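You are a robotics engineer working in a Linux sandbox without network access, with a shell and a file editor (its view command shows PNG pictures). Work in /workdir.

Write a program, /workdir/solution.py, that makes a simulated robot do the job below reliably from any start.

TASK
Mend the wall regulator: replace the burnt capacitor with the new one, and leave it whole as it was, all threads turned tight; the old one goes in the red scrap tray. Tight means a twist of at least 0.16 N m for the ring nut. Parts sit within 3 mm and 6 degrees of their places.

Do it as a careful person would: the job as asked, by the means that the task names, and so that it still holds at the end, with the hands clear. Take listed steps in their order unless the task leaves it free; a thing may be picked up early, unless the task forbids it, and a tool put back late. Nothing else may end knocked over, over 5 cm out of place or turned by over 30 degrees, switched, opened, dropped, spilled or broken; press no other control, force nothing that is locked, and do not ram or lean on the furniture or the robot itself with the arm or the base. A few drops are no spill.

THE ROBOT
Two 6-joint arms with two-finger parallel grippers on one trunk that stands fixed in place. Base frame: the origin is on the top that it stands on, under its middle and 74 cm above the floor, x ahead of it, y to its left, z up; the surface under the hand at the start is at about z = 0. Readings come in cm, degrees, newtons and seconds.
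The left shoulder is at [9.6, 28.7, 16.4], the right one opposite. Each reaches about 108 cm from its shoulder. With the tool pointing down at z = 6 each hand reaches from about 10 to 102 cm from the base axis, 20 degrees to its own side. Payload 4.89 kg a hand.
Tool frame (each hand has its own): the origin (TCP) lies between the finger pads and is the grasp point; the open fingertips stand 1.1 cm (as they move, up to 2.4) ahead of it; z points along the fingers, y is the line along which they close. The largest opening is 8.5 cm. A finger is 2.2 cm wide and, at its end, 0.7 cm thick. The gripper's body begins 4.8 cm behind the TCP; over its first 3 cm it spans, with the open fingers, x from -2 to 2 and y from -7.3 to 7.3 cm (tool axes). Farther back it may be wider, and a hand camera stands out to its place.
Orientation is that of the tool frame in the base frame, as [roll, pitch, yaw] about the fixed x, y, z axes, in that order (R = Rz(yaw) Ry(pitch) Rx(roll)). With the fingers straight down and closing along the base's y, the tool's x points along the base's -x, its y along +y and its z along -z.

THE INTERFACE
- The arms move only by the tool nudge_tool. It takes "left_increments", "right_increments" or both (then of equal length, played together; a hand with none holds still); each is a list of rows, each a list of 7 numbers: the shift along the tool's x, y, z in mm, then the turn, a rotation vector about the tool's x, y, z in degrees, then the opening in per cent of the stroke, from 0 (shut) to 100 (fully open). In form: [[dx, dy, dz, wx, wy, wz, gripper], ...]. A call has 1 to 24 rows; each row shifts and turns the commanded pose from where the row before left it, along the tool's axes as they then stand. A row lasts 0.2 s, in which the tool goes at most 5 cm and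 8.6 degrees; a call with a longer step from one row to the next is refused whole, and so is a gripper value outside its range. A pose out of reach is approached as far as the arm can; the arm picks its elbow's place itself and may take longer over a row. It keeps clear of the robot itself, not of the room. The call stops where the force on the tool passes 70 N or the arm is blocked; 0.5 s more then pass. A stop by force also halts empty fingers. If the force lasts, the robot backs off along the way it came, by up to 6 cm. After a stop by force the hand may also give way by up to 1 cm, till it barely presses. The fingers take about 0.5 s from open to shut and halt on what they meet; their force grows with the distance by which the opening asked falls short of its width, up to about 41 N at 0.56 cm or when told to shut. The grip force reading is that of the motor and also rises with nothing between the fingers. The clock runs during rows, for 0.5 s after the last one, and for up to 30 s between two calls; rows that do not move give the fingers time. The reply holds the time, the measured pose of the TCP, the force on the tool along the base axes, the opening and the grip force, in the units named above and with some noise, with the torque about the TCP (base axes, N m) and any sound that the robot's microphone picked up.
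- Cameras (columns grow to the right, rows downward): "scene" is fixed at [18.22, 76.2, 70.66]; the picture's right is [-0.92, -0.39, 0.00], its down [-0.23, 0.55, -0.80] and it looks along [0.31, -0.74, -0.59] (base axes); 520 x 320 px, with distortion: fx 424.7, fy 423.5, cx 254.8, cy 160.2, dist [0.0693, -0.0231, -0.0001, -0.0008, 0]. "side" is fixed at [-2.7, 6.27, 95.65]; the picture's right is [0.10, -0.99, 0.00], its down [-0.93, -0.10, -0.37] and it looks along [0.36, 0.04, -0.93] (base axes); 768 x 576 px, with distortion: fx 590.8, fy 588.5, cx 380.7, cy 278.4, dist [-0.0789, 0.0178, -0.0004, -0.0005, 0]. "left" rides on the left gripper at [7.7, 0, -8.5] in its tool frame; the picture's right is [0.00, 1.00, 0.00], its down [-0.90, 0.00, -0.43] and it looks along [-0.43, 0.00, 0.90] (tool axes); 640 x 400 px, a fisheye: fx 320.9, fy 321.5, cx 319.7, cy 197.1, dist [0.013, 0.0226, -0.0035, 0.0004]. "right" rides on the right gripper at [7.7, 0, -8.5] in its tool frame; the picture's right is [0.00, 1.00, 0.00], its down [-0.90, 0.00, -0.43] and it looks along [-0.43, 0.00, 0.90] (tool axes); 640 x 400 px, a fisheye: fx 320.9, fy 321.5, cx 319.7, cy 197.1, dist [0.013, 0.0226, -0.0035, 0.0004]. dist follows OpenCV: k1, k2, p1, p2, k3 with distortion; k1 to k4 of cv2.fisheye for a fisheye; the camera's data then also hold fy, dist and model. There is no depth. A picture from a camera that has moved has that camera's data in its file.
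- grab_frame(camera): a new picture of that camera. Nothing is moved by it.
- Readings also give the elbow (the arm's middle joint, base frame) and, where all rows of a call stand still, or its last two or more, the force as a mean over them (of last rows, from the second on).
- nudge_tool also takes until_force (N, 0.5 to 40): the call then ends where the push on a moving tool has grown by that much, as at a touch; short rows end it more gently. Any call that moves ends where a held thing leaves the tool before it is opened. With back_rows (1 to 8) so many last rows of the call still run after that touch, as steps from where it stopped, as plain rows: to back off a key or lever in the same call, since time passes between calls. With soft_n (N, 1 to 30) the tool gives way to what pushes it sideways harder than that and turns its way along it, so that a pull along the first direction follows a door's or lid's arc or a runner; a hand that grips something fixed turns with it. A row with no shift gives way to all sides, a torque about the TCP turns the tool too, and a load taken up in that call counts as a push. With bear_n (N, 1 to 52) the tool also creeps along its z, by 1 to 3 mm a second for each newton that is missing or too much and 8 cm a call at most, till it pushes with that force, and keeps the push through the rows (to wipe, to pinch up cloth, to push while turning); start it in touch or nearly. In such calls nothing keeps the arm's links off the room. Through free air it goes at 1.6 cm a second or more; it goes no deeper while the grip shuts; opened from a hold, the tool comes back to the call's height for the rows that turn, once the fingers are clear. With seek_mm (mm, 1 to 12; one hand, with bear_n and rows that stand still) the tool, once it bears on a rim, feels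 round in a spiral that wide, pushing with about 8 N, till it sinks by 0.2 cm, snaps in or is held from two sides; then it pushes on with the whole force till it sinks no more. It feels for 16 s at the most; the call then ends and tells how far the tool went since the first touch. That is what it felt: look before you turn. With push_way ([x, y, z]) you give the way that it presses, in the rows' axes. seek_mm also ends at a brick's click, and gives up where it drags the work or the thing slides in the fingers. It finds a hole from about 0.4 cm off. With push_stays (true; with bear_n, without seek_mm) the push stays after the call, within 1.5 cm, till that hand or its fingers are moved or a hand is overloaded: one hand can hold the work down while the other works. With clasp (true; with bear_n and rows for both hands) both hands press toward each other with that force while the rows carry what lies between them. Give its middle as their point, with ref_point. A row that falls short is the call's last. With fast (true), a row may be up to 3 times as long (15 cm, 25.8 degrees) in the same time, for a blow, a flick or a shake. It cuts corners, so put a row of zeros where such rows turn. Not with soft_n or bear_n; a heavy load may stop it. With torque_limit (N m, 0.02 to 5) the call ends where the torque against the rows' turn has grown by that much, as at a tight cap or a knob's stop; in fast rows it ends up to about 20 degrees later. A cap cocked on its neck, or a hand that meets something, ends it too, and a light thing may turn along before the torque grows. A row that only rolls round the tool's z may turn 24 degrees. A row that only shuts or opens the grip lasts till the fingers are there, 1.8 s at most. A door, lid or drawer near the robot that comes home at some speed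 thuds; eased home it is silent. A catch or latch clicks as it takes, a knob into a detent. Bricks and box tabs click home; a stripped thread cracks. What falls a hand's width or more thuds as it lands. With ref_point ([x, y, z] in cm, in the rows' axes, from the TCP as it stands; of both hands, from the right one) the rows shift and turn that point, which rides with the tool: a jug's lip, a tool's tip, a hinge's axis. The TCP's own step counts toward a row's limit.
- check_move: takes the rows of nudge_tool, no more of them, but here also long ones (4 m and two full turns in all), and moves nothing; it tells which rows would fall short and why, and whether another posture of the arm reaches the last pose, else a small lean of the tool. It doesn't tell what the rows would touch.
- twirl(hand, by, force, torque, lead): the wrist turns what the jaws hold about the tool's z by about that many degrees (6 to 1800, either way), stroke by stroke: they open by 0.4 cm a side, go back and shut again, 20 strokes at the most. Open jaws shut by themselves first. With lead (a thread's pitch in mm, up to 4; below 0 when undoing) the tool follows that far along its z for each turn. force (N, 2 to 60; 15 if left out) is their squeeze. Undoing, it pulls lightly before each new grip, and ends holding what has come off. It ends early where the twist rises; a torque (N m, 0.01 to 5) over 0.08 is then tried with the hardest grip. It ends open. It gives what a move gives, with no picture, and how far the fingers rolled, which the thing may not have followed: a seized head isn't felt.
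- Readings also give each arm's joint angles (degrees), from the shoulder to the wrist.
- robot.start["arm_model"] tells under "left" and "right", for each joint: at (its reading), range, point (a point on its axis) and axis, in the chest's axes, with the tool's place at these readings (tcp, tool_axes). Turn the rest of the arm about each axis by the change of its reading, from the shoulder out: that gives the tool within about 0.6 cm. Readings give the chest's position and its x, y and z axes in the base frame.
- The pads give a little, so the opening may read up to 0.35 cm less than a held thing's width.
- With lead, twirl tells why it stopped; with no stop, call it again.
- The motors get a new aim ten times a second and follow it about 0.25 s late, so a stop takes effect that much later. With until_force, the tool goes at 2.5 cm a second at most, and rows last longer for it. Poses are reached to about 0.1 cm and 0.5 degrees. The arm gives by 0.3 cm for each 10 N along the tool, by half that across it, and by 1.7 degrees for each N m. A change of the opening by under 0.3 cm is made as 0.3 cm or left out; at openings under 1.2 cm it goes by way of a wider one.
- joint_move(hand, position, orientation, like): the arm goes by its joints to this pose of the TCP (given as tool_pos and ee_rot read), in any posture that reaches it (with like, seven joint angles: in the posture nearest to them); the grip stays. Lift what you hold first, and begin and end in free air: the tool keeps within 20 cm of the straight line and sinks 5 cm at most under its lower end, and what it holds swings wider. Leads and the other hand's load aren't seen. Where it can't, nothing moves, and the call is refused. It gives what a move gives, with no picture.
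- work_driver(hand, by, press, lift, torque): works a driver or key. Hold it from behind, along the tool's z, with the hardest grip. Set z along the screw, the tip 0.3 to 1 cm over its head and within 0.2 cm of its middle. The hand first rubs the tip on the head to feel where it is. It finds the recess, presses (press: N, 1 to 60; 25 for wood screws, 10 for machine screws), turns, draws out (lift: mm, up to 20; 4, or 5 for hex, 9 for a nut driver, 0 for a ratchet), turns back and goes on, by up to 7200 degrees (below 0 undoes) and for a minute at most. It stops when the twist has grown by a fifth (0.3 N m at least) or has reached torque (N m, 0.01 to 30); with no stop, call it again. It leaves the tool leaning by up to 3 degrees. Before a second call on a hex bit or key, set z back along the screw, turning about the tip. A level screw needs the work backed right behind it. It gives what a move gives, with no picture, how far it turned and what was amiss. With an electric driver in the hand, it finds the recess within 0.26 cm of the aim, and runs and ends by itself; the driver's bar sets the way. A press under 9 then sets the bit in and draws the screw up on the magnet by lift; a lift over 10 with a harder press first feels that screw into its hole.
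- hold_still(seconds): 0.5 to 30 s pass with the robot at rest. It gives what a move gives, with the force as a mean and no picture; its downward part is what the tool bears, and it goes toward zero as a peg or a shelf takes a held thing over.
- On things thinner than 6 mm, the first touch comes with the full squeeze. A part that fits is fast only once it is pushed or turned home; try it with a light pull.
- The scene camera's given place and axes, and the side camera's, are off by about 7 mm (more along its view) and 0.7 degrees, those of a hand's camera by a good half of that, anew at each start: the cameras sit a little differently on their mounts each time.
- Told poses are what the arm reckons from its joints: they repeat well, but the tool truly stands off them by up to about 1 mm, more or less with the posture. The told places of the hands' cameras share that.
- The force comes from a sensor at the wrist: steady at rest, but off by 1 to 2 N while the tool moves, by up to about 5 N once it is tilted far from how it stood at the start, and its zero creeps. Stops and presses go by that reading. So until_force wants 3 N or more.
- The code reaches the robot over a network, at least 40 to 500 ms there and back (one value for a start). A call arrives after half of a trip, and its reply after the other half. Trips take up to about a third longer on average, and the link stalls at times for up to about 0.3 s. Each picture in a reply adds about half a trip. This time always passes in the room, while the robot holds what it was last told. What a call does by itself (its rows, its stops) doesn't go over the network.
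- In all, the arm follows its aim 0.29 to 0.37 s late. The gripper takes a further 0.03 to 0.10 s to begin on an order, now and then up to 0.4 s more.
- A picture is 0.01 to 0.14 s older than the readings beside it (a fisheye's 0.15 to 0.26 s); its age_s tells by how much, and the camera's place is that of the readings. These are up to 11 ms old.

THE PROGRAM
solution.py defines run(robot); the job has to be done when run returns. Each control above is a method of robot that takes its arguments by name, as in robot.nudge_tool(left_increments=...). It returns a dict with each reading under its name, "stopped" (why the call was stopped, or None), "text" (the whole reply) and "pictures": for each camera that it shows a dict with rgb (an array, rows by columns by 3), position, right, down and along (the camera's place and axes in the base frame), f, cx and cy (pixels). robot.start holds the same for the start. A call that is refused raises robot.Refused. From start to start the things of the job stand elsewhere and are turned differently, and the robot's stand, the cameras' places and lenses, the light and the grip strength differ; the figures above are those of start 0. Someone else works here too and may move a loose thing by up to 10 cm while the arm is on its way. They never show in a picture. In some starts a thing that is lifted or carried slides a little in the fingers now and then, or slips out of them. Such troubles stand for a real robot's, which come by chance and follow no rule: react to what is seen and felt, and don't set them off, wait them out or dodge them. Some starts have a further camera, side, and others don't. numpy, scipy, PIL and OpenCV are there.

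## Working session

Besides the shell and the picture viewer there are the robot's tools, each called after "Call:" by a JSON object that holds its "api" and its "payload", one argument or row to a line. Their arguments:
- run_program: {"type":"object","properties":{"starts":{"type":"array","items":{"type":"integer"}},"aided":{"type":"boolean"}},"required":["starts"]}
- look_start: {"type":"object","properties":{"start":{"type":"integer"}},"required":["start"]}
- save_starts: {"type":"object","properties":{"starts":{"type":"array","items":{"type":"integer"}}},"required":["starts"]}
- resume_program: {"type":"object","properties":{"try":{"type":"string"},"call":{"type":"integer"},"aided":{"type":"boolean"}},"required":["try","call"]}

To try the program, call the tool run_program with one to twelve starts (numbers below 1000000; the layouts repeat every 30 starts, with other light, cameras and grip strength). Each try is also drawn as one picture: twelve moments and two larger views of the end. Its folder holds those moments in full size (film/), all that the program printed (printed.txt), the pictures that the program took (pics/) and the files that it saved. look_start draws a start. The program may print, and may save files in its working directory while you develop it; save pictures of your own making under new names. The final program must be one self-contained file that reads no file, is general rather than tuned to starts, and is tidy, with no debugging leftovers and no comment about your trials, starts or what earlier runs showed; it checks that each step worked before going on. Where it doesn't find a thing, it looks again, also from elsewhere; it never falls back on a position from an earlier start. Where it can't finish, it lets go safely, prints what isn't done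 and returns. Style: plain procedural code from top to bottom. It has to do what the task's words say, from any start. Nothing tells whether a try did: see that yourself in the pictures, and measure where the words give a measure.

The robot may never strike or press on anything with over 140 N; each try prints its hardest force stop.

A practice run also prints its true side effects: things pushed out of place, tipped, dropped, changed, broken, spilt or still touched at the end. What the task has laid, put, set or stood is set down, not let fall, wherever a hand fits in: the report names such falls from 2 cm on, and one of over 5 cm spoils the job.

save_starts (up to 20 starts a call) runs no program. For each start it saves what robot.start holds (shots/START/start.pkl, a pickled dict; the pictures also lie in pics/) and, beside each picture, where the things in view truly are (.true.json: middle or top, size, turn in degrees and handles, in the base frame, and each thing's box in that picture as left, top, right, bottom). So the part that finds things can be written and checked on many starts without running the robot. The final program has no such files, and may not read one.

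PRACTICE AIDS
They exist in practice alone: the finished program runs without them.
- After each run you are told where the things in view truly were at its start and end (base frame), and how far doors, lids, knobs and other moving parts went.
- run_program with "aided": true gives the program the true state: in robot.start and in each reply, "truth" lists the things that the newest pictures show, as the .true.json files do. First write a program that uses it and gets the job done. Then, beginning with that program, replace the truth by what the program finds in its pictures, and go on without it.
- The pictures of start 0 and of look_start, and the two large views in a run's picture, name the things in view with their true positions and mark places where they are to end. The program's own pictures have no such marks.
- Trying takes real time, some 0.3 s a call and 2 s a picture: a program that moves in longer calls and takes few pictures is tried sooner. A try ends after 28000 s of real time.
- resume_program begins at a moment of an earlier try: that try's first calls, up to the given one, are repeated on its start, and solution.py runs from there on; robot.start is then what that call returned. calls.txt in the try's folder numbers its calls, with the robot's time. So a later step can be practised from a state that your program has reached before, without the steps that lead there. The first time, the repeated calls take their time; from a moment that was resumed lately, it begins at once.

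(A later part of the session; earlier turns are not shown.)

Call:
{"api": "run_program", "payload": {
  "starts": [183,185,196,203]
}}

```text
start 183: the program ran to its end; ended at 742 s after 324 calls; force stops 0; side effects: none; picture: runs/056_start183/film.png
truly, at the start (base frame, cm): regulator base middle [14.8, 10.7, 2.8], turned -159.0 degrees; new capacitor middle [10.0, 18.5, 1.1], turned 75.0 degrees; regulator cover middle [14.8, 10.7, 1.9], turned -159.0 degrees; ring nut middle [12.7, 10.0, 3.9], turned -159.0 degrees; speed knob middle [12.7, 10.0, 5.4], turned -159.0 degrees; red scrap tray top [22.7, -5.0, 0.4], turned -92.0 degrees; regulator leaflet middle [41.3, 21.7, 13.3], turned -89.0 degrees; scrap tray middle [22.7, -5.0, 1.3], turned -92.0 degrees
truly, at the end (base frame, cm): regulator base middle [14.6, 10.8, 2.8], turned -159.0 degrees; new capacitor middle [16.6, 11.6, 1.9], turned -159.0 degrees; regulator cover middle [14.6, 10.8, 1.9], turned -159.0 degrees; ring nut middle [12.5, 10.1, 3.9], turned -99.0 degrees; speed knob middle [12.5, 10.1, 5.4], turned -159.0 degrees; burnt capacitor middle [22.7, -5.1, 1.5], turned 88.0 degrees; red scrap tray top [22.7, -5.0, 0.4], turned -92.0 degrees; regulator leaflet middle [41.3, 21.7, 13.3], turned -89.0 degrees
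real seconds 895 cpu 19

start 185: the program ran to its end; ended at 636 s after 305 calls; force stops 0; side effects: none; picture: runs/056_start185/film.png
truly, at the start (base frame, cm): regulator base middle [27.3, 10.5, 2.8], turned -93.0 degrees; new capacitor middle [18.7, 10.1, 1.1], turned -144.0 degrees; regulator cover middle [27.3, 10.5, 1.9], turned -93.0 degrees; ring nut middle [27.2, 8.4, 3.9], turned -93.0 degrees; speed knob middle [27.2, 8.4, 5.4], turned -93.0 degrees; red scrap tray top [20.0, -12.2, 0.4], turned -180.0 degrees; regulator leaflet middle [53.6, 7.1, 13.3], turned -76.0 degrees; scrap tray middle [20.0, -12.2, 1.3], turned -180.0 degrees
truly, at the end (base frame, cm): regulator base middle [27.2, 10.3, 2.8], turned -94.0 degrees; new capacitor middle [27.3, 12.5, 1.9], turned -94.0 degrees; regulator cover middle [27.2, 10.3, 1.9], turned -93.0 degrees; ring nut middle [27.0, 8.1, 3.9], turned 14.0 degrees; speed knob middle [27.0, 8.1, 5.4], turned -93.0 degrees; burnt capacitor middle [20.1, -12.1, 1.5], turned 0.0 degrees; red scrap tray top [20.0, -12.2, 0.4], turned -180.0 degrees; regulator leaflet middle [53.6, 7.1, 13.3], turned -76.0 degrees
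real seconds 806 cpu 11

start 196: the program ran to its end; ended at 616 s after 294 calls; force stops 0; side effects: none; picture: runs/056_start196/film.png
truly, at the start (base frame, cm): regulator base middle [28.7, 14.0, 2.8], turned -100.0 degrees; new capacitor middle [30.5, 3.8, 1.1], turned 170.0 degrees; regulator cover middle [28.7, 14.0, 1.9], turned -100.0 degrees; ring nut middle [28.3, 11.8, 3.9], turned -100.0 degrees; speed knob middle [28.3, 11.8, 5.4], turned -100.0 degrees; red scrap tray top [13.5, -3.8, 0.4], turned 96.0 degrees; regulator leaflet middle [53.1, 22.8, 13.3], turned -92.0 degrees
truly, at the end (base frame, cm): regulator base middle [28.4, 14.3, 2.8], turned -104.0 degrees; new capacitor middle [28.9, 16.4, 1.9], turned -104.0 degrees; regulator cover middle [28.4, 14.3, 1.9], turned -104.0 degrees; ring nut middle [27.8, 12.2, 3.9], turned -29.0 degrees; speed knob middle [27.8, 12.2, 5.4], turned -104.0 degrees; burnt capacitor middle [13.5, -3.7, 1.5], turned 6.0 degrees; red scrap tray top [13.5, -3.8, 0.4], turned 96.0 degrees; regulator leaflet middle [53.1, 22.8, 13.3], turned -92.0 degrees
real seconds 760 cpu 12

start 203: the program ran to its end; ended at 911 s after 455 calls; force stops 0; side effects: none; picture: runs/056_start203/film.png
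truly, at the start (base frame, cm): regulator base middle [23.4, 34.2, 2.8], turned -130.0 degrees; new capacitor middle [37.9, 8.6, 1.1], turned 137.0 degrees; regulator cover middle [23.4, 34.2, 1.9], turned -130.0 degrees; ring nut middle [22.0, 32.5, 3.9], turned -130.0 degrees; speed knob middle [22.0, 32.5, 5.4], turned -130.0 degrees; red scrap tray top [25.0, 13.9, 0.4], turned -131.0 degrees; regulator leaflet middle [53.4, 21.3, 13.3], turned -88.0 degrees; scrap tray middle [25.0, 13.9, 1.3], turned -131.0 degrees
truly, at the end (base frame, cm): regulator base middle [33.7, 25.4, 2.8], turned -106.0 degrees; new capacitor middle [34.3, 27.5, 1.9], turned -106.0 degrees; regulator cover middle [33.7, 25.4, 2.0], turned -106.0 degrees; ring nut middle [27.2, 15.9, 1.7], turned 116.0 degrees; speed knob middle [32.0, 4.0, 0.8], turned -105.0 degrees; burnt capacitor middle [24.9, 14.2, 1.5], turned 139.0 degrees; red scrap tray top [25.0, 13.9, 0.4], turned -131.0 degrees; regulator leaflet middle [53.4, 21.3, 13.3], turned -88.0 degrees
tighten the ring nut: the nut slipped out of the right hand
tighten the ring nut: the nut is not to be seen
tighten the ring nut: the nut is not to be seen
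tighten the ring nut: the nut is not to be seen
tighten the ring nut: the nut is not to be seen
tighten the ring nut: the nut is not to be seen
tighten the ring nut: the nut is not to be seen
not done: tighten the ring nut; push the knob on; put the regulator back; make sure of the scrap
real seconds 762 cpu 38
```

```bash
cd /workdir && cat v/d3.txt | cut -c1-220; grep -n -e ' view [0-9]' -e '^[a-zA-Z]' -e twirl runs/056_start203/log.txt | cut -c1-130 | head -70; n=$(grep -n 'slipped out' runs/056_start203/log.txt | head -1 | cut -d: -f1); sed -n "$((n-12)),$((n+12))p" runs/056_start203/log.txt | cut -c1-260
```

```text
0 [40, 23, -111] [29, 11, 67] [15, 12, -40] cpu 6 least 0.6  
1 [17, 5, -98] [21, 20, -107] [27, 29, -79] cpu 3 least 0.5  
2 [24, 24, 121] [35, 0, 33] [18, -9, -109] cpu 6 least 0.4  
3 [24, 14, -123] [21, -9, -10] [9, -6, 75] cpu 10 least 0.9  
4 [38, -6, 4] [21, 25, 39] [35, 14, -117] cpu 4 least 1.0  
5 [25, 11, -39] [27, -6, -158] [12, 11, 137] cpu 3 least 0.9  
6 [14, 6, -118] [22, 19, 175] [23, -4, -61] cpu 3 least 1.1  
7 [39, 7, -96] [27, -9, 5] [18, 10, -176] cpu 4 least 1.1  
8 [35, 1, -90] [21, 7, -18] [30, 18, 4] cpu 3 least 4.1  
9 [28, 3, -170] [16, 17, -157] [39, -4, 174] cpu 2 least 0.7  
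10 [30, 2, -82] [20, 31, -16] [14, 6, 163] cpu 4 least -0.8 ('right', ['feel_down', 'close_on', 'take', 'fetch'], array([30.,  2.,  3., 98.,  0.])) 
11 [16, -9, -102] [28, 20, -56] [25, -17, 71] cpu 3 least 2.3  
12 [19, -11, -10] [20, 10, -54] [40, 18, -139] cpu 5 least 0.7  
13 [7, 5, 119] [16, 23, -53] [19, 3, 111] cpu 3 least 9.0  ['not done: pull the knob off; undo the ring nut; lift the cover off; put the burnt capacitor in the tray; seat the new capacitor; put the cover on; tighten the 
14 [30, 7, -1] [12, -8, -163] [29, -2, 102] cpu 4 least 0.9  
15 [22, -6, -33] [16, 22, 26] [25, 33, -56] cpu 3 least 0.8  
16 [30, -4, -123] [16, 10, -108] [25, 23, 41] cpu 2 least 1.2  
17 [10, -8, -47] [12, 23, 37] [10, 5, 120] cpu 4 least -0.0  
18 [41, 24, -47] [15, 17, 161] [33, 13, 62] cpu 3 least 0.4  
19 [15, -16, -13] [28, 14, -68] [16, 20, 14] cpu 5 least -1.5 ('right', ['glide', 'travel', 'close_on', 'take'], array([ 16.,  20.,  10., 284.,  -0.])) 
20 [16, 0, -97] [14, -17, -33] [33, -3, 175] cpu 3 least 0.7  
21 [12, -7, -101] [34, 7, -10] [17, 15, -25] cpu 3 least 0.9  
22 [34, 7, -161] [31, -5, -162] [41, -1, -102] cpu 2 least 1.9  
23 [14, -6, -65] [35, -2, 55] [31, 9, -102] cpu 3 least 0.9  
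24 [15, 21, -112] [30, 10, -22] [30, 25, -160] cpu 4 least 0.7  
25 [19, 16, -9] [15, 3, 142] [38, -6, -61] cpu 4 least 1.2  
26 [16, 14, -138] [30, 10, 113] [30, -9, -119] cpu 5 least -1.0 ('left', ['glide', 'rest', 'let_go', 'free_hands'], array([ 13., -11.,  46., 219.,   0.])) 
27 [15, -4, -124] [34, -18, 155] [20, 22, -108] cpu 2 least 0.9  
28 [22, 14, -118] [37, 9, -149] [44, 30, -74] cpu 2 least 1.4  
29 [23, -12, -101] [15, 14, 105] [38, 23, -95] cpu 3 least 0.8  
30 [29, 10, 145] [15, 22, -73] [38, 16, -86] cpu 3 least -1.7 ('left', ['feel_down', 'set_down', 'scrap_burnt_capacitor', 'attempt'], array([ 16.,  21.,   3., 287.,  -0.])) 
31 [33, 8, -156] [15, -10, 64] [42, 1, -116] cpu 3 least 2.4  
32 [17, -14, 166] [22, -2, -126] [14, 22, 33] cpu 5 least 0.4  
33 [22, -9, -41] [11, 7, 9] [26, 2, -154] cpu 5 least 0.3  
34 [15, -7, -80] [25, 30, 108] [29, -2, -58] cpu 3 least 0.5  
35 [24, -13, -30] [19, 18, -156] [28, 6, -107] cpu 3 least 0.7  
36 [30, 8, -108] [19, 13, 66] [11, -3, 135] cpu 3 least 0.7  
37 [14, 10, -61] [25, 22, -65] [17, -15, -157] cpu 4 least 1.5  
38 [34, 15, -135] [15, 23, 156] [26, 9, -1] cpu 3 least 0.6  
39 [20, -5, -83] [39, -11, 29] [43, 11, -98] cpu 2 least 2.6  
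40 [11, 20, -139] [20, 11, -128] [12, 4, -112] cpu 4 least 0.4  
41 [19, -6, -42] [38, -10, 30] [25, 18, 154] cpu 3 least 1.6  
42 [27, -3, -157] [32, 16, 154] [20, 5, -20] cpu 2 least 1.4  
43 [27, -7, -140] [18, 22, -29] [13, -7, 141] cpu 3 least 0.6  
44 [17, 30, -134] [31, -4, -122] [25, 15, -58] cpu 5 least -0.9 ('right', ['feel_down', 'close_on', 'take', 'fetch'], array([ 18.,  31.,   5., 226., -35.])) 
45 [35, 28, -11] [13, -6, 47] [32, -6, -137] cpu 5 least 0.3  
46 [23, 31, -156] [23, 11, 4] [27, -3, -91] cpu 6 least 0.7  
47 [27, 13, 61] [18, -14, -12] [14, 9, -123] cpu 3 least 0.6  
48 [21, -9, -41] [28, 2, -149] [25, 15, -115] cpu 4 least 1.1  
49 [33, 4, -86] [19, 10, 43] [18, 23, -76] cpu 4 least -1.4 ('right', ['glide', 'travel', 'close_on', 'take'], array([ 18.,  23.,  10., 374.,  -0.])) 
50 [30, -4, -175] [33, -19, -45] [20, -3, -95] cpu 4 least 1.3  
51 [19, -9, -69] [18, 16, 103] [24, 3, 84] cpu 2 least 0.9  
52 [20, 22, -159] [32, -2, -157] [20, 2, 95] cpu 4 least 1.8  
53 [33, 2, 0] [28, 16, -72] [33, 27, -114] cpu 4 least 0.9  
54 [14, 27, -154] [33, 34, -41] [29, 23, -104] cpu 6 least -1.5 ('right', ['glide', 'rest', 'make_way_for', 'view_from'], array([ 15.,  27.,  11., 386.,  35.])) 
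55 [19, -4, 133] [34, 16, -3] [14, 7, 161] cpu 2 least 2.6  
56 [31, -1, -138] [21, -15, 32] [39, -14, 34] cpu 2 least 1.9  
57 [39, 22, -93] [30, -15, 18] [27, 3, -90] cpu 3 least 1.0  
58 [31, -11, -143] [18, -5, 66] [20, 8, 124] cpu 3 least 0.8  
59 [14, 2, -31] [15, -14, -113] [14, 25, 170] cpu 4 least 1.2  
60 [16, 11, -10] [35, -5, -111] [19, -10, 12] cpu 4 least 2.1  
61 [33, -5, 129] [28, 18, 147] [17, 17, -172] cpu 2 least 1.5  
62 [19, 18, 118] [19, -4, -172] [25, 10, -137] cpu 5 least 0.4  
63 [16, 26, -26] [25, -10, -42] [24, 13, 69] cpu 7 least 1.1  
64 [11, 9, -153] [30, -7, 20] [26, 12, 166] cpu 4 least 0.6  
65 [33, 24, -118] [14, -16, 41] [26, 1, 125] cpu 5 least 1.3  
66 [27, 13, -16] [25, 0, -130] [8, 1, -60] cpu 9 least -1.0 ('right', ['feel_down', 'close_on', 'take', 'fetch'], array([  8.,   1.,   3., 390.,   0.])) 
67 [37, 22, -33] [22, -3, 79] [22, 11, -98] cpu 4 least 1.9  
68 [36, 20, -26] [28, 10, -106] [42, -1, -8] cpu 5 least 1.0  
69 [36, -14, -47] [20, 7, -130] [42, -9, 1] cpu 3 least 0.8  
70 [9, 24, -138] [21, 15, -117] [12, -7, 65] cpu 5 least -0.5  
71 [37, 9, -85] [16, 4, -106] [32, -16, -107] cpu 2 least 3.9  
72 [21, -14, -178] [23, 6, 78] [22, 22, -161] cpu 2 least 0.5  
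73 [8, 21, -35] [9, -15, -174] [31, -15, 64] cpu 6 least 0.5  
74 [12, 24, -88] [15, -5, 42] [33, 13, 163] cpu 4 least 0.7  
75 [40, 12, -32] [32, 1, 53] [22, 21, -164] cpu 5 least 0.4  
76 [18, -4, -64] [14, 15, 13] [21, 31, 87] cpu 3 least 0.4  
77 [11, -2, -44] [22, -15, -179] [33, -10, -168] cpu 3 least -1.2 ('right', ['feel_down', 'set_down', 'bring', 'put_regulator_back'], array([ 11.,  -2.,   3., 316.,   0.])) 
78 [39, -3, -10] [37, 21, 15] [32, 9, -128] cpu 4 least 0.6  
79 [17, 16, -60] [10, -12, 26] [18, -18, 26] cpu 4 least 1.1  
80 [17, 14, -46] [30, -9, -71] [21, 1, 45] cpu 4 least 2.0  
81 [25, -14, -89] [13, 20, -80] [24, 24, 78] cpu 2 least -1.1 ('left', ['feel_down', 'set_down', 'scrap_burnt_capacitor', 'attempt'], array([ 13.,  19.,   3., 100.,  -0.])) 
82 [22, 3, -9] [43, -16, -51] [32, 13, -142] cpu 3 least 2.0  
83 [29, 3, -172] [18, 27, -57] [21, 15, -33] cpu 3 least 0.9  
84 [21, 32, -19] [23, 8, 92] [38, 24, 37] cpu 7 least -3.9 ('left', ['glide', 'carry', 'set_down', 'bring'], array([ 32.,  19.,  35., 341.,  20.])) 
85 [26, 6, -95] [35, -4, 137] [18, 8, 59] cpu 2 least 2.4  
86 [24, 0, -131] [32, 20, 165] [20, 18, 91] cpu 2 least 1.1  
87 [20, 21, -48] [12, -14, -179] [31, 5, 138] cpu 5 least 0.7  
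88 [25, 10, -95] [23, 26, -126] [34, 2, -129] cpu 3 least 0.6  
89 [16, 7, -127] [37, -3, 161] [15, 18, 151] cpu 2 least -0.9 ('right', ['glide', 'carry', 'insert', 'fit_part'], array([ 17.,   9.,   9., 413.,  -0.])) 
90 [26, 0, -57] [14, 11, 71] [23, -18, 129] cpu 3 least 1.1  
91 [30, -4, -37] [39, 8, 121] [19, 22, 17] cpu 3 least -0.2  
92 [14, -17, -63] [29, 23, -140] [17, 25, 130] cpu 4 least 0.8  
93 [10, -3, -152] [21, 15, 71] [21, 2, -41] cpu 14 least -4.9 ('left', ['glide', 'carry', 'set_down', 'park'], array([ 41., -33.,  35., 219.,  -0.])) ['undo the ring nut: the regulator is not to be seen']
94 [31, -7, -38] [18, 15, -61] [19, 32, 139] cpu 3 least -0.8 ('right', ['glide', 'travel', 'close_on', 'take'], array([ 19.,  32.,  10., 409.,  -0.])) 
95 [23, -7, -37] [19, 14, 0] [34, 6, -49] cpu 4 least 0.9  
96 [8, 10, -113] [21, 8, 158] [20, 18, -124] cpu 4 least -0.2  
97 [27, 22, -102] [34, -18, -115] [22, 10, -162] cpu 3 least 0.8  
98 [33, 12, -12] [14, 0, -80] [25, 29, -79] cpu 3 least 2.0  
99 [31, 23, -78] [32, -5, 41] [29, 8, 20] cpu 3 least 1.2  
100 [11, -8, 35] [20, 23, 171] [22, -2, 148] cpu 4 least 0.6  
101 [21, 16, -5] [29, -16, 65] [32, -1, 142] cpu 5 least 0.4  
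102 [37, -7, -127] [31, 11, -129] [15, -11, -117] cpu 3 least 1.4  
103 [17, 2, -54] [17, 22, 86] [8, -8, -69] cpu 4 least -0.4  
104 [28, 24, -83] [20, 5, -101] [29, 13, -84] cpu 6 least 0.3  
105 [15, 13, -2] [18, 29, -37] [30, 4, 15] cpu 4 least 0.8  
106 [31, 24, -142] [21, 10, -173] [17, 27, 57] cpu 5 least 1.9  
107 [24, 12, -94] [11, -1, -3] [14, 15, 176] cpu 3 least 0.5  
108 [33, 9, -21] [26, -8, 20] [20, 1, 180] cpu 3 least 2.3  
109 [29, -4, -29] [13, -12, 36] [23, 24, 1] cpu 3 least 0.0  
110 [19, -19, -63] [22, -4, 119] [28, 15, -57] cpu 6 least 0.1  
111 [17, 15, -38] [36, -14, -47] [28, -8, 21] cpu 4 least 1.7  
112 [30, 13, -128] [43, -10, 82] [43, 3, -147] cpu 2 least 1.9  
113 [31, 10, -172] [19, -4, 41] [31, 24, -80] cpu 3 least 1.3  
114 [22, 24, -154] [28, 13, 39] [35, -1, 5] cpu 3 least 0.4  
115 [38, -2, -107] [13, -14, 136] [13, 24, 32] cpu 4 least -0.3  
116 [36, 12, -157] [38, -12, -108] [24, 20, -178] cpu 3 least 1.8  
117 [11, 19, -67] [36, 10, 144] [25, -14, -64] cpu 4 least 0.9  
118 [24, -2, 158] [17, 17, 11] [28, 25, 154] cpu 2 least 1.2  
119 [35, -8, 84] [11, 10, 92] [27, 27, -174] cpu 2 least 0.5  
120 [17, 20, -106] [29, -1, 38] [21, -13, 99] cpu 4 least 0.9  
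121 [14, 21, -141] [41, 6, 62] [31, 18, 116] cpu 5 least 1.1  
122 [24, -8, -117] [27, 15, 116] [39, 22, -153] cpu 2 least 1.6  
123 [20, 14, 0] [10, -9, -23] [16, 30, -11] cpu 10 least 0.2  
124 [33, -1, -23] [16, -2, 53] [21, 30, 1] cpu 3 least 1.5  
125 [17, 16, -48] [12, -6, -80] [30, 15, -179] cpu 6 least 1.1  
126 [28, 19, -131] [16, -2, 5] [10, 30, -50] cpu 9 least -0.2  
127 [35, 16, -80] [32, 1, -98] [25, 18, 170] cpu 3 least 2.5  
128 [37, 18, -55] [21, 29, -141] [22, -11, -163] cpu 3 least 0.4  
129 [42, -2, -37] [24, -9, 150] [17, 9, 167] cpu 3 least 0.9  
130 [26, -8, -39] [20, 25, -22] [7, -4, -43] cpu 3 least -0.4  
131 [40, 15, -66] [36, -12, 71] [17, 22, 39] cpu 4 least -0.8 ('right', ['feel_down', 'close_on', 'take', 'fetch'], array([ 17.,  22.,   3., 309.,   0.])) 
132 [35, 19, -35] [31, 4, 121] [42, -6, 159] cpu 4 least 1.6  
133 [27, -8, -90] [24, 19, -142] [13, -4, 87] cpu 2 least 0.9  
134 [19, 4, -3] [10, 28, 104] [30, 13, -69] cpu 3 least 0.3  
135 [26, 5, -51] [30, 21, -99] [41, 19, 75] cpu 5 least 0.3  
136 [13, 6, -167] [25, 30, 121] [15, 24, -103] cpu 4 least -0.1  
137 [37, 12, -104] [9, 19, -169] [17, -9, -152] cpu 4 least -1.8 ('left', ['feel_down', 'set_down', 'scrap_burnt_capacitor', 'attempt'], array([  9.,  19.,   3., 191.,   0.])) 
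138 [38, 3, 91] [16, 9, 167] [42, 24, -169] cpu 2 least 1.8  
139 [11, -15, -76] [10, 14, 162] [32, 13, -97] cpu 3 least 0.2  
140 [24, 2, -174] [15, -15, -136] [13, 11, -120] cpu 2 least 0.9  
141 [12, -10, 0] [29, -2, 14] [27, 15, -74] cpu 4 least 0.7  
142 [36, 21, -161] [44, -9, 97] [28, 0, -89] cpu 2 least 2.1  
143 [25, 17, -4] [36, 6, 75] [23, -5, -138] cpu 4 least 0.9  
144 [28, 30, -169] [10, 9, -51] [31, -4, 101] cpu 4 least 1.9  
145 [27, 6, -170] [37, 27, 111] [20, -10, -149] cpu 2 least 2.3  
146 [37, 2, -120] [15, 22, -13] [22, -10, 54] cpu 3 least -1.2 ('right', ['feel_down', 'set_down', 'scrap_burnt_capacitor', 'attempt'], array([ 16.,  21.,   3., 347.,   0.])) 
147 [38, 11, -163] [14, 19, -49] [26, 0, -78] cpu 3 least -0.1  
148 [31, -8, -8] [30, 27, -174] [40, -2, -167] cpu 3 least 2.2  
149 [34, 23, -142] [11, 17, 34] [17, -3, -54] cpu 4 least 0.9  
6:   view 1 regulator [23.27, 34.19, 0.0, -129.64]  
7:   view 1 tray [24.89, 14.15, 0.0, 48.95]  
8:   view 1 new capacitor [37.7, 8.92, 0.0, 137.0]  
9:done: find the things
11:   view 3 regulator [23.03, 34.18, 0.0, -129.94]  
21:   view 4 regulator [33.47, 24.96, 0.0, -105.08]  
28:   view 9 regulator [33.54, 25.35, 0.0, -105.06]  
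42:done: pull the knob off
48:   view 10 regulator [33.43, 25.34, 0.0, -105.8]  
86:done: undo the ring nut
89:   view 11 regulator [33.54, 25.43, 0.0, -105.66]  
98:done: lift the cover off
100:   view 12 tray [25.02, 14.03, 0.0, 48.64]  
102:   view 13 regulator [33.61, 25.37, 0.0, -105.93]  
112:   view 14 tray [24.99, 14.05, 0.0, 48.64]  
113:   view 14 burnt capacitor [24.93, 14.33, 0.4, 138.52]  
114:done: put the burnt capacitor in the tray
116:   view 15 regulator [33.61, 25.37, 0.0, -106.08]  
118:   view 16 new capacitor [37.94, 8.73, 0.0, 136.34]  
135:   view 17 regulator [33.7, 25.35, 0.0, -106.65]  
136:done: seat the new capacitor
138:   view 18 regulator [33.7, 25.4, 0.0, -106.63]  
140:   view 19 cover [36.42, -5.11, 0.0, -105.92]  
154:done: put the cover on
156:   view 20 regulator [33.68, 25.5, 0.0, -106.59]  
163:   view 21 regulator [33.72, 25.49, 0.0, -106.61]  
165:   view 22 nut [21.4, 2.67, 0.0, -106.0]  
171:tighten the ring nut: the nut slipped out of the right hand
179:   view 23 nut NOT SEEN  
181:   view 24 nut NOT SEEN  
186:   view 25 nut NOT SEEN  
187:   view 26 nut NOT SEEN  
189:   view 27 nut NOT SEEN  
191:   view 28 nut NOT SEEN  
193:   view 29 nut NOT SEEN  
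198:   view 30 nut NOT SEEN  
199:   view 31 nut NOT SEEN  
201:   view 32 nut NOT SEEN  
203:   view 33 nut NOT SEEN  
205:   view 34 nut NOT SEEN  
206:tighten the ring nut: the nut is not to be seen
208:   view 35 nut NOT SEEN  
210:   view 36 nut NOT SEEN  
215:   view 37 nut NOT SEEN  
216:   view 38 nut NOT SEEN  
218:   view 39 nut NOT SEEN  
220:   view 40 nut NOT SEEN  
222:   view 41 nut NOT SEEN  
227:   view 42 nut NOT SEEN  
228:   view 43 nut NOT SEEN  
230:   view 44 nut NOT SEEN  
232:   view 45 nut NOT SEEN  
234:   view 46 nut NOT SEEN  
235:tighten the ring nut: the nut is not to be seen
237:   view 47 nut NOT SEEN  
239:   view 48 nut NOT SEEN  
244:   view 49 nut NOT SEEN  
245:   view 50 nut NOT SEEN  
247:   view 51 nut NOT SEEN  
249:   view 52 nut NOT SEEN  
251:   view 53 nut NOT SEEN  
256:   view 54 nut NOT SEEN  
257:   view 55 nut [33.03, 23.09, 3.5, -139.9]  
259:   view 56 nut NOT SEEN  
261:   view 57 nut NOT SEEN  
263:   view 58 nut NOT SEEN  
264:tighten the ring nut: the nut is not to be seen
266:   view 59 nut NOT SEEN  
268:   view 60 nut NOT SEEN  
273:   view 61 nut NOT SEEN  
      t409 l feel_down<close_on<steady n8 [34.72, 28.93, 2.59, 73.48, 38.1] F [0.6, 1.9, -0.1] Tz 0.0 w 7.48 0.1  
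      t411 l set_jaws<pinch<close_on n1 [34.72, 28.94, 2.62, 73.54, 38.1] F [0.2, 1.6, 0.1] Tz 0.01 w 5.88 42.9  
      t413 l steady<steady_for_nut<tighten_nut n3 [34.73, 28.94, 2.62, 73.54, 38.1] F [-0.9, 0.4, 7.9] Tz -0.03 w 5.88 42.2  
      t418 r glide<view_from<look n19 [34.45, 27.84, 10.48, 253.4, -0.1] F [-0.4, -0.3, 0.3] Tz 0.01 w 8.51 0.0  
   view 21 regulator [33.72, 25.49, 0.0, -106.61]  
      t422 r glide<view_from<look n9 [22.2, 4.86, 10.46, 254.0, 0.0] F [0.0, 0.1, -0.3] Tz 0.0 w 8.51 0.0  
   view 22 nut [21.4, 2.67, 0.0, -106.0]  
      t425 r glide<travel<close_on n2 [21.38, 2.68, 10.45, 254.0, 0.0] F [0.3, 0.3, -0.2] Tz 0.01 w 4.65 0.0  
      t429 r feel_down<close_on<take n8 [21.42, 2.69, 2.63, 254.0, 0.0] F [-0.2, 0.2, 0.4] Tz 0.02 w 4.65 0.1  
      t430 r set_jaws<pinch<close_on n1 [21.42, 2.68, 2.63, 254.0, 0.0] F [0.1, 0.1, 0.9] Tz 0.03 w 2.6 43.2  
      t432 r glide<carry<insert n1 [21.4, 2.68, 3.56, 254.0, 0.0] F [0.0, 0.1, -0.3] Tz -0.01 w 2.6 42.4  
      t435 r glide<carry<insert n18 [28.44, 15.23, 6.18, 304.1, -0.2] F [-0.3, 0.2, 0.2] Tz 0.0 w 0.0 34.9 STOP stopped in row 11 (right hand): the held thing left the tool; the commanded pose is now th 
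tighten the ring nut: the nut slipped out of the right hand
      t436 r set_jaws<let_go<free_hands n1 [28.44, 15.24, 6.17, 304.2, -0.1] F [-0.3, 0.1, 0.1] Tz 0.0 w 1.6 0.0  
      t438 r glide<let_go<free_hands n3 [28.43, 15.25, 10.47, 304.2, -0.1] F [-0.1, 0.0, -0.4] Tz -0.01 w 1.6 0.1  
      t442 r glide<rest<let_go n17 [46.01, -28.59, 46.02, 180.1, -0.0] F [-0.1, 0.3, -0.1] Tz 0.0 w 1.6 0.0  
      t444 l set_jaws<let_go<free_hands n1 [34.68, 28.98, 2.39, 73.54, 38.1] F [0.6, 2.0, -0.4] Tz -0.06 w 7.48 0.1  
      t446 l glide<let_go<free_hands n4 [34.61, 28.98, 10.28, 73.16, 37.9] F [0.6, 1.7, -0.7] Tz -0.03 w 7.48 0.1  
      t450 l glide<rest<make_way_for n16 [45.82, 28.49, 45.8, 179.9, -0.0] F [0.2, 0.5, -0.1] Tz -0.03 w 7.48 0.0  
      t454 r glide<view_from<look n16 [30.93, 15.21, 10.52, 180.1, -0.0] F [-0.1, -0.2, 0.5] Tz 0.0 w 8.51 0.1  
   view 23 nut NOT SEEN  
      t460 r glide<view_from<look n16 [27.99, 17.66, 20.03, 280.1, -0.1] F [0.2, 0.2, 0.2] Tz 0.0 w 8.51 0.2  
   view 24 nut NOT SEEN  
      t464 r glide<rest<make_way_for n14 [46.01, -28.63, 45.99, 179.9, 0.2] F [0.0, 0.2, -0.1] Tz 0.0 w 8.51 0.0  
      t467 l glide<view_from<overview n8 [30.92, 20.02, 34.84, 179.77, -24.8] F [0.3, -0.1, -0.7] Tz 0.01 w 8.51 0.2  
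```

View /workdir/runs/056_start203/film.png

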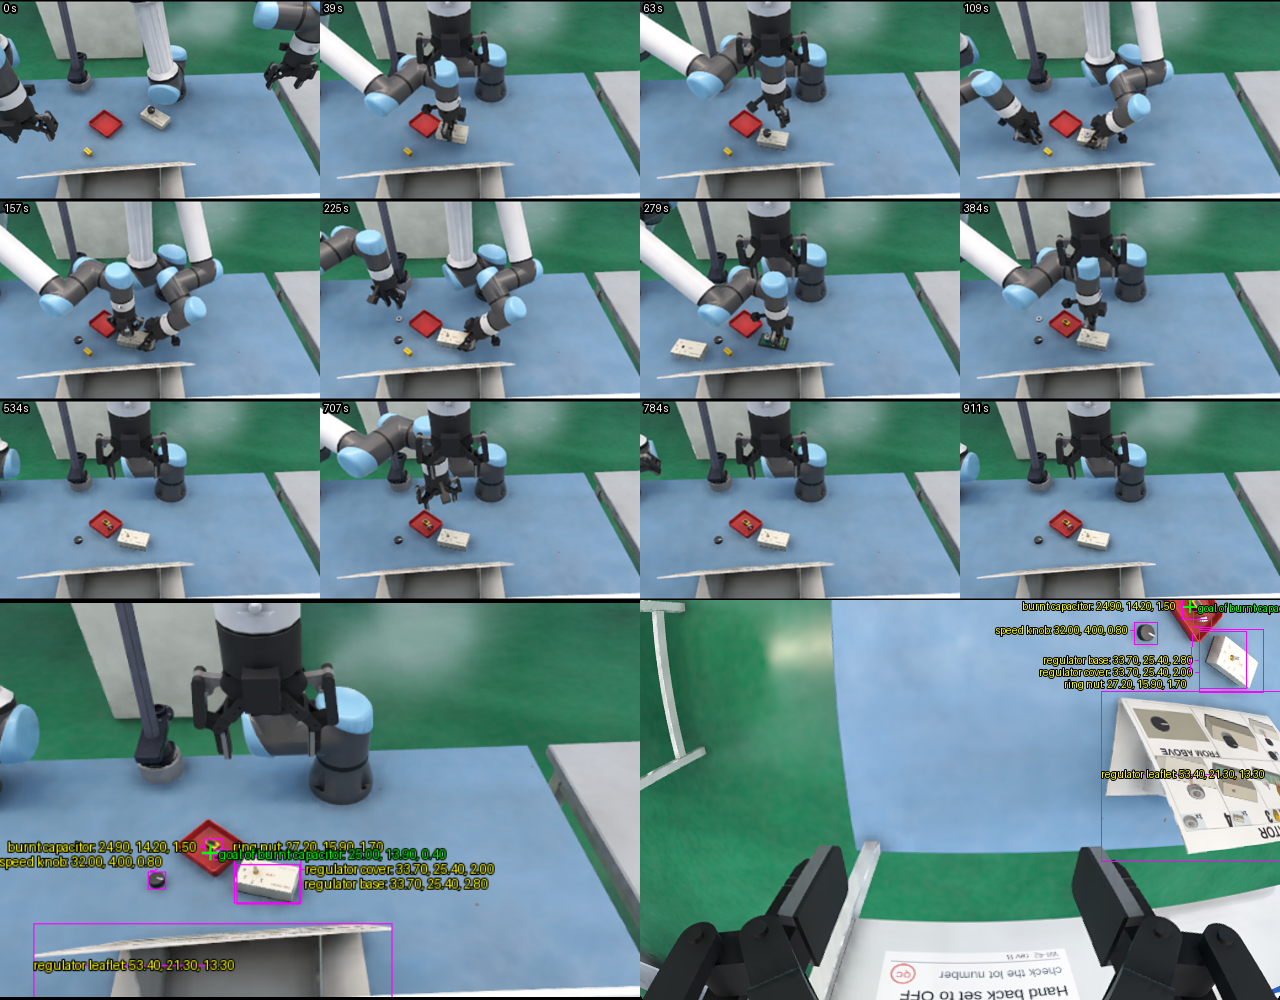

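```bash
cd /workdir && cat vv.py crop.py; python vv.py v/t.png 2 1 runs/056_start203/view02[34789].pkl runs/056_start203/view055.pkl
```

```text
import pickle,cv2,numpy as np,sys,glob
def load(f):
    d=pickle.load(open(f,'rb')); d['picture']['rgb']=cv2.imdecode(d['picture']['rgb'],1); return d
if __name__=='__main__':
    out,cols,scale=sys.argv[1],int(sys.argv[2]),float(sys.argv[3]); ims=[]
    for f in sys.argv[4:]:
        d=load(f); im=cv2.resize(d['picture']['rgb'][...,::-1],None,fx=scale,fy=scale,interpolation=cv2.INTER_AREA if scale<1 else cv2.INTER_CUBIC).copy()
        cv2.putText(im,f.split('/')[-2][-7:]+' '+f[-7:-4]+' '+d['name'],(4,14),0,.45,(0,0,255),1); ims.append(im)
    while len(ims)%cols: ims.append(ims[0]*0)
    cv2.imwrite(out,np.vstack([np.hstack(ims[i:i+cols]) for i in range(0,len(ims),cols)]))
# crop.py out.png cols size pkl... : crops round the noted thing
import sys,pickle,cv2,numpy as np
from vv import load
SRC=''.join(open('src/'+f).read() for f in ('a_head.py','b_vision.py'))
g={}; exec(SRC,g)
out,cols,half=sys.argv[1],int(sys.argv[2]),int(sys.argv[3]); ims=[]
for f in sys.argv[4:]:
    d=load(f); g['mounts'].clear(); g['mounts'].update(d['mounts'])
    v={'hand':d['hand'],'picture':d['picture']}; p=d['places'][d['name']]
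    c=g['pixels_of'](v,np.array([p[0],p[1],1.0])).astype(int)
    im=cv2.copyMakeBorder(d['picture']['rgb'],200,200,200,200,cv2.BORDER_CONSTANT)
    im=im[c[1]+200-half:c[1]+200+half,c[0]+200-half:c[0]+200+half]
    im=cv2.resize(im,(240,240),interpolation=cv2.INTER_CUBIC); cv2.putText(im,f[-7:-4],(3,16),0,.55,(255,255,255),2); ims.append(im)
while len(ims)%cols: ims.append(0*ims[0])
cv2.imwrite(out,np.vstack([np.hstack(ims[i:i+cols]) for i in range(0,len(ims),cols)])[...,::-1])
```

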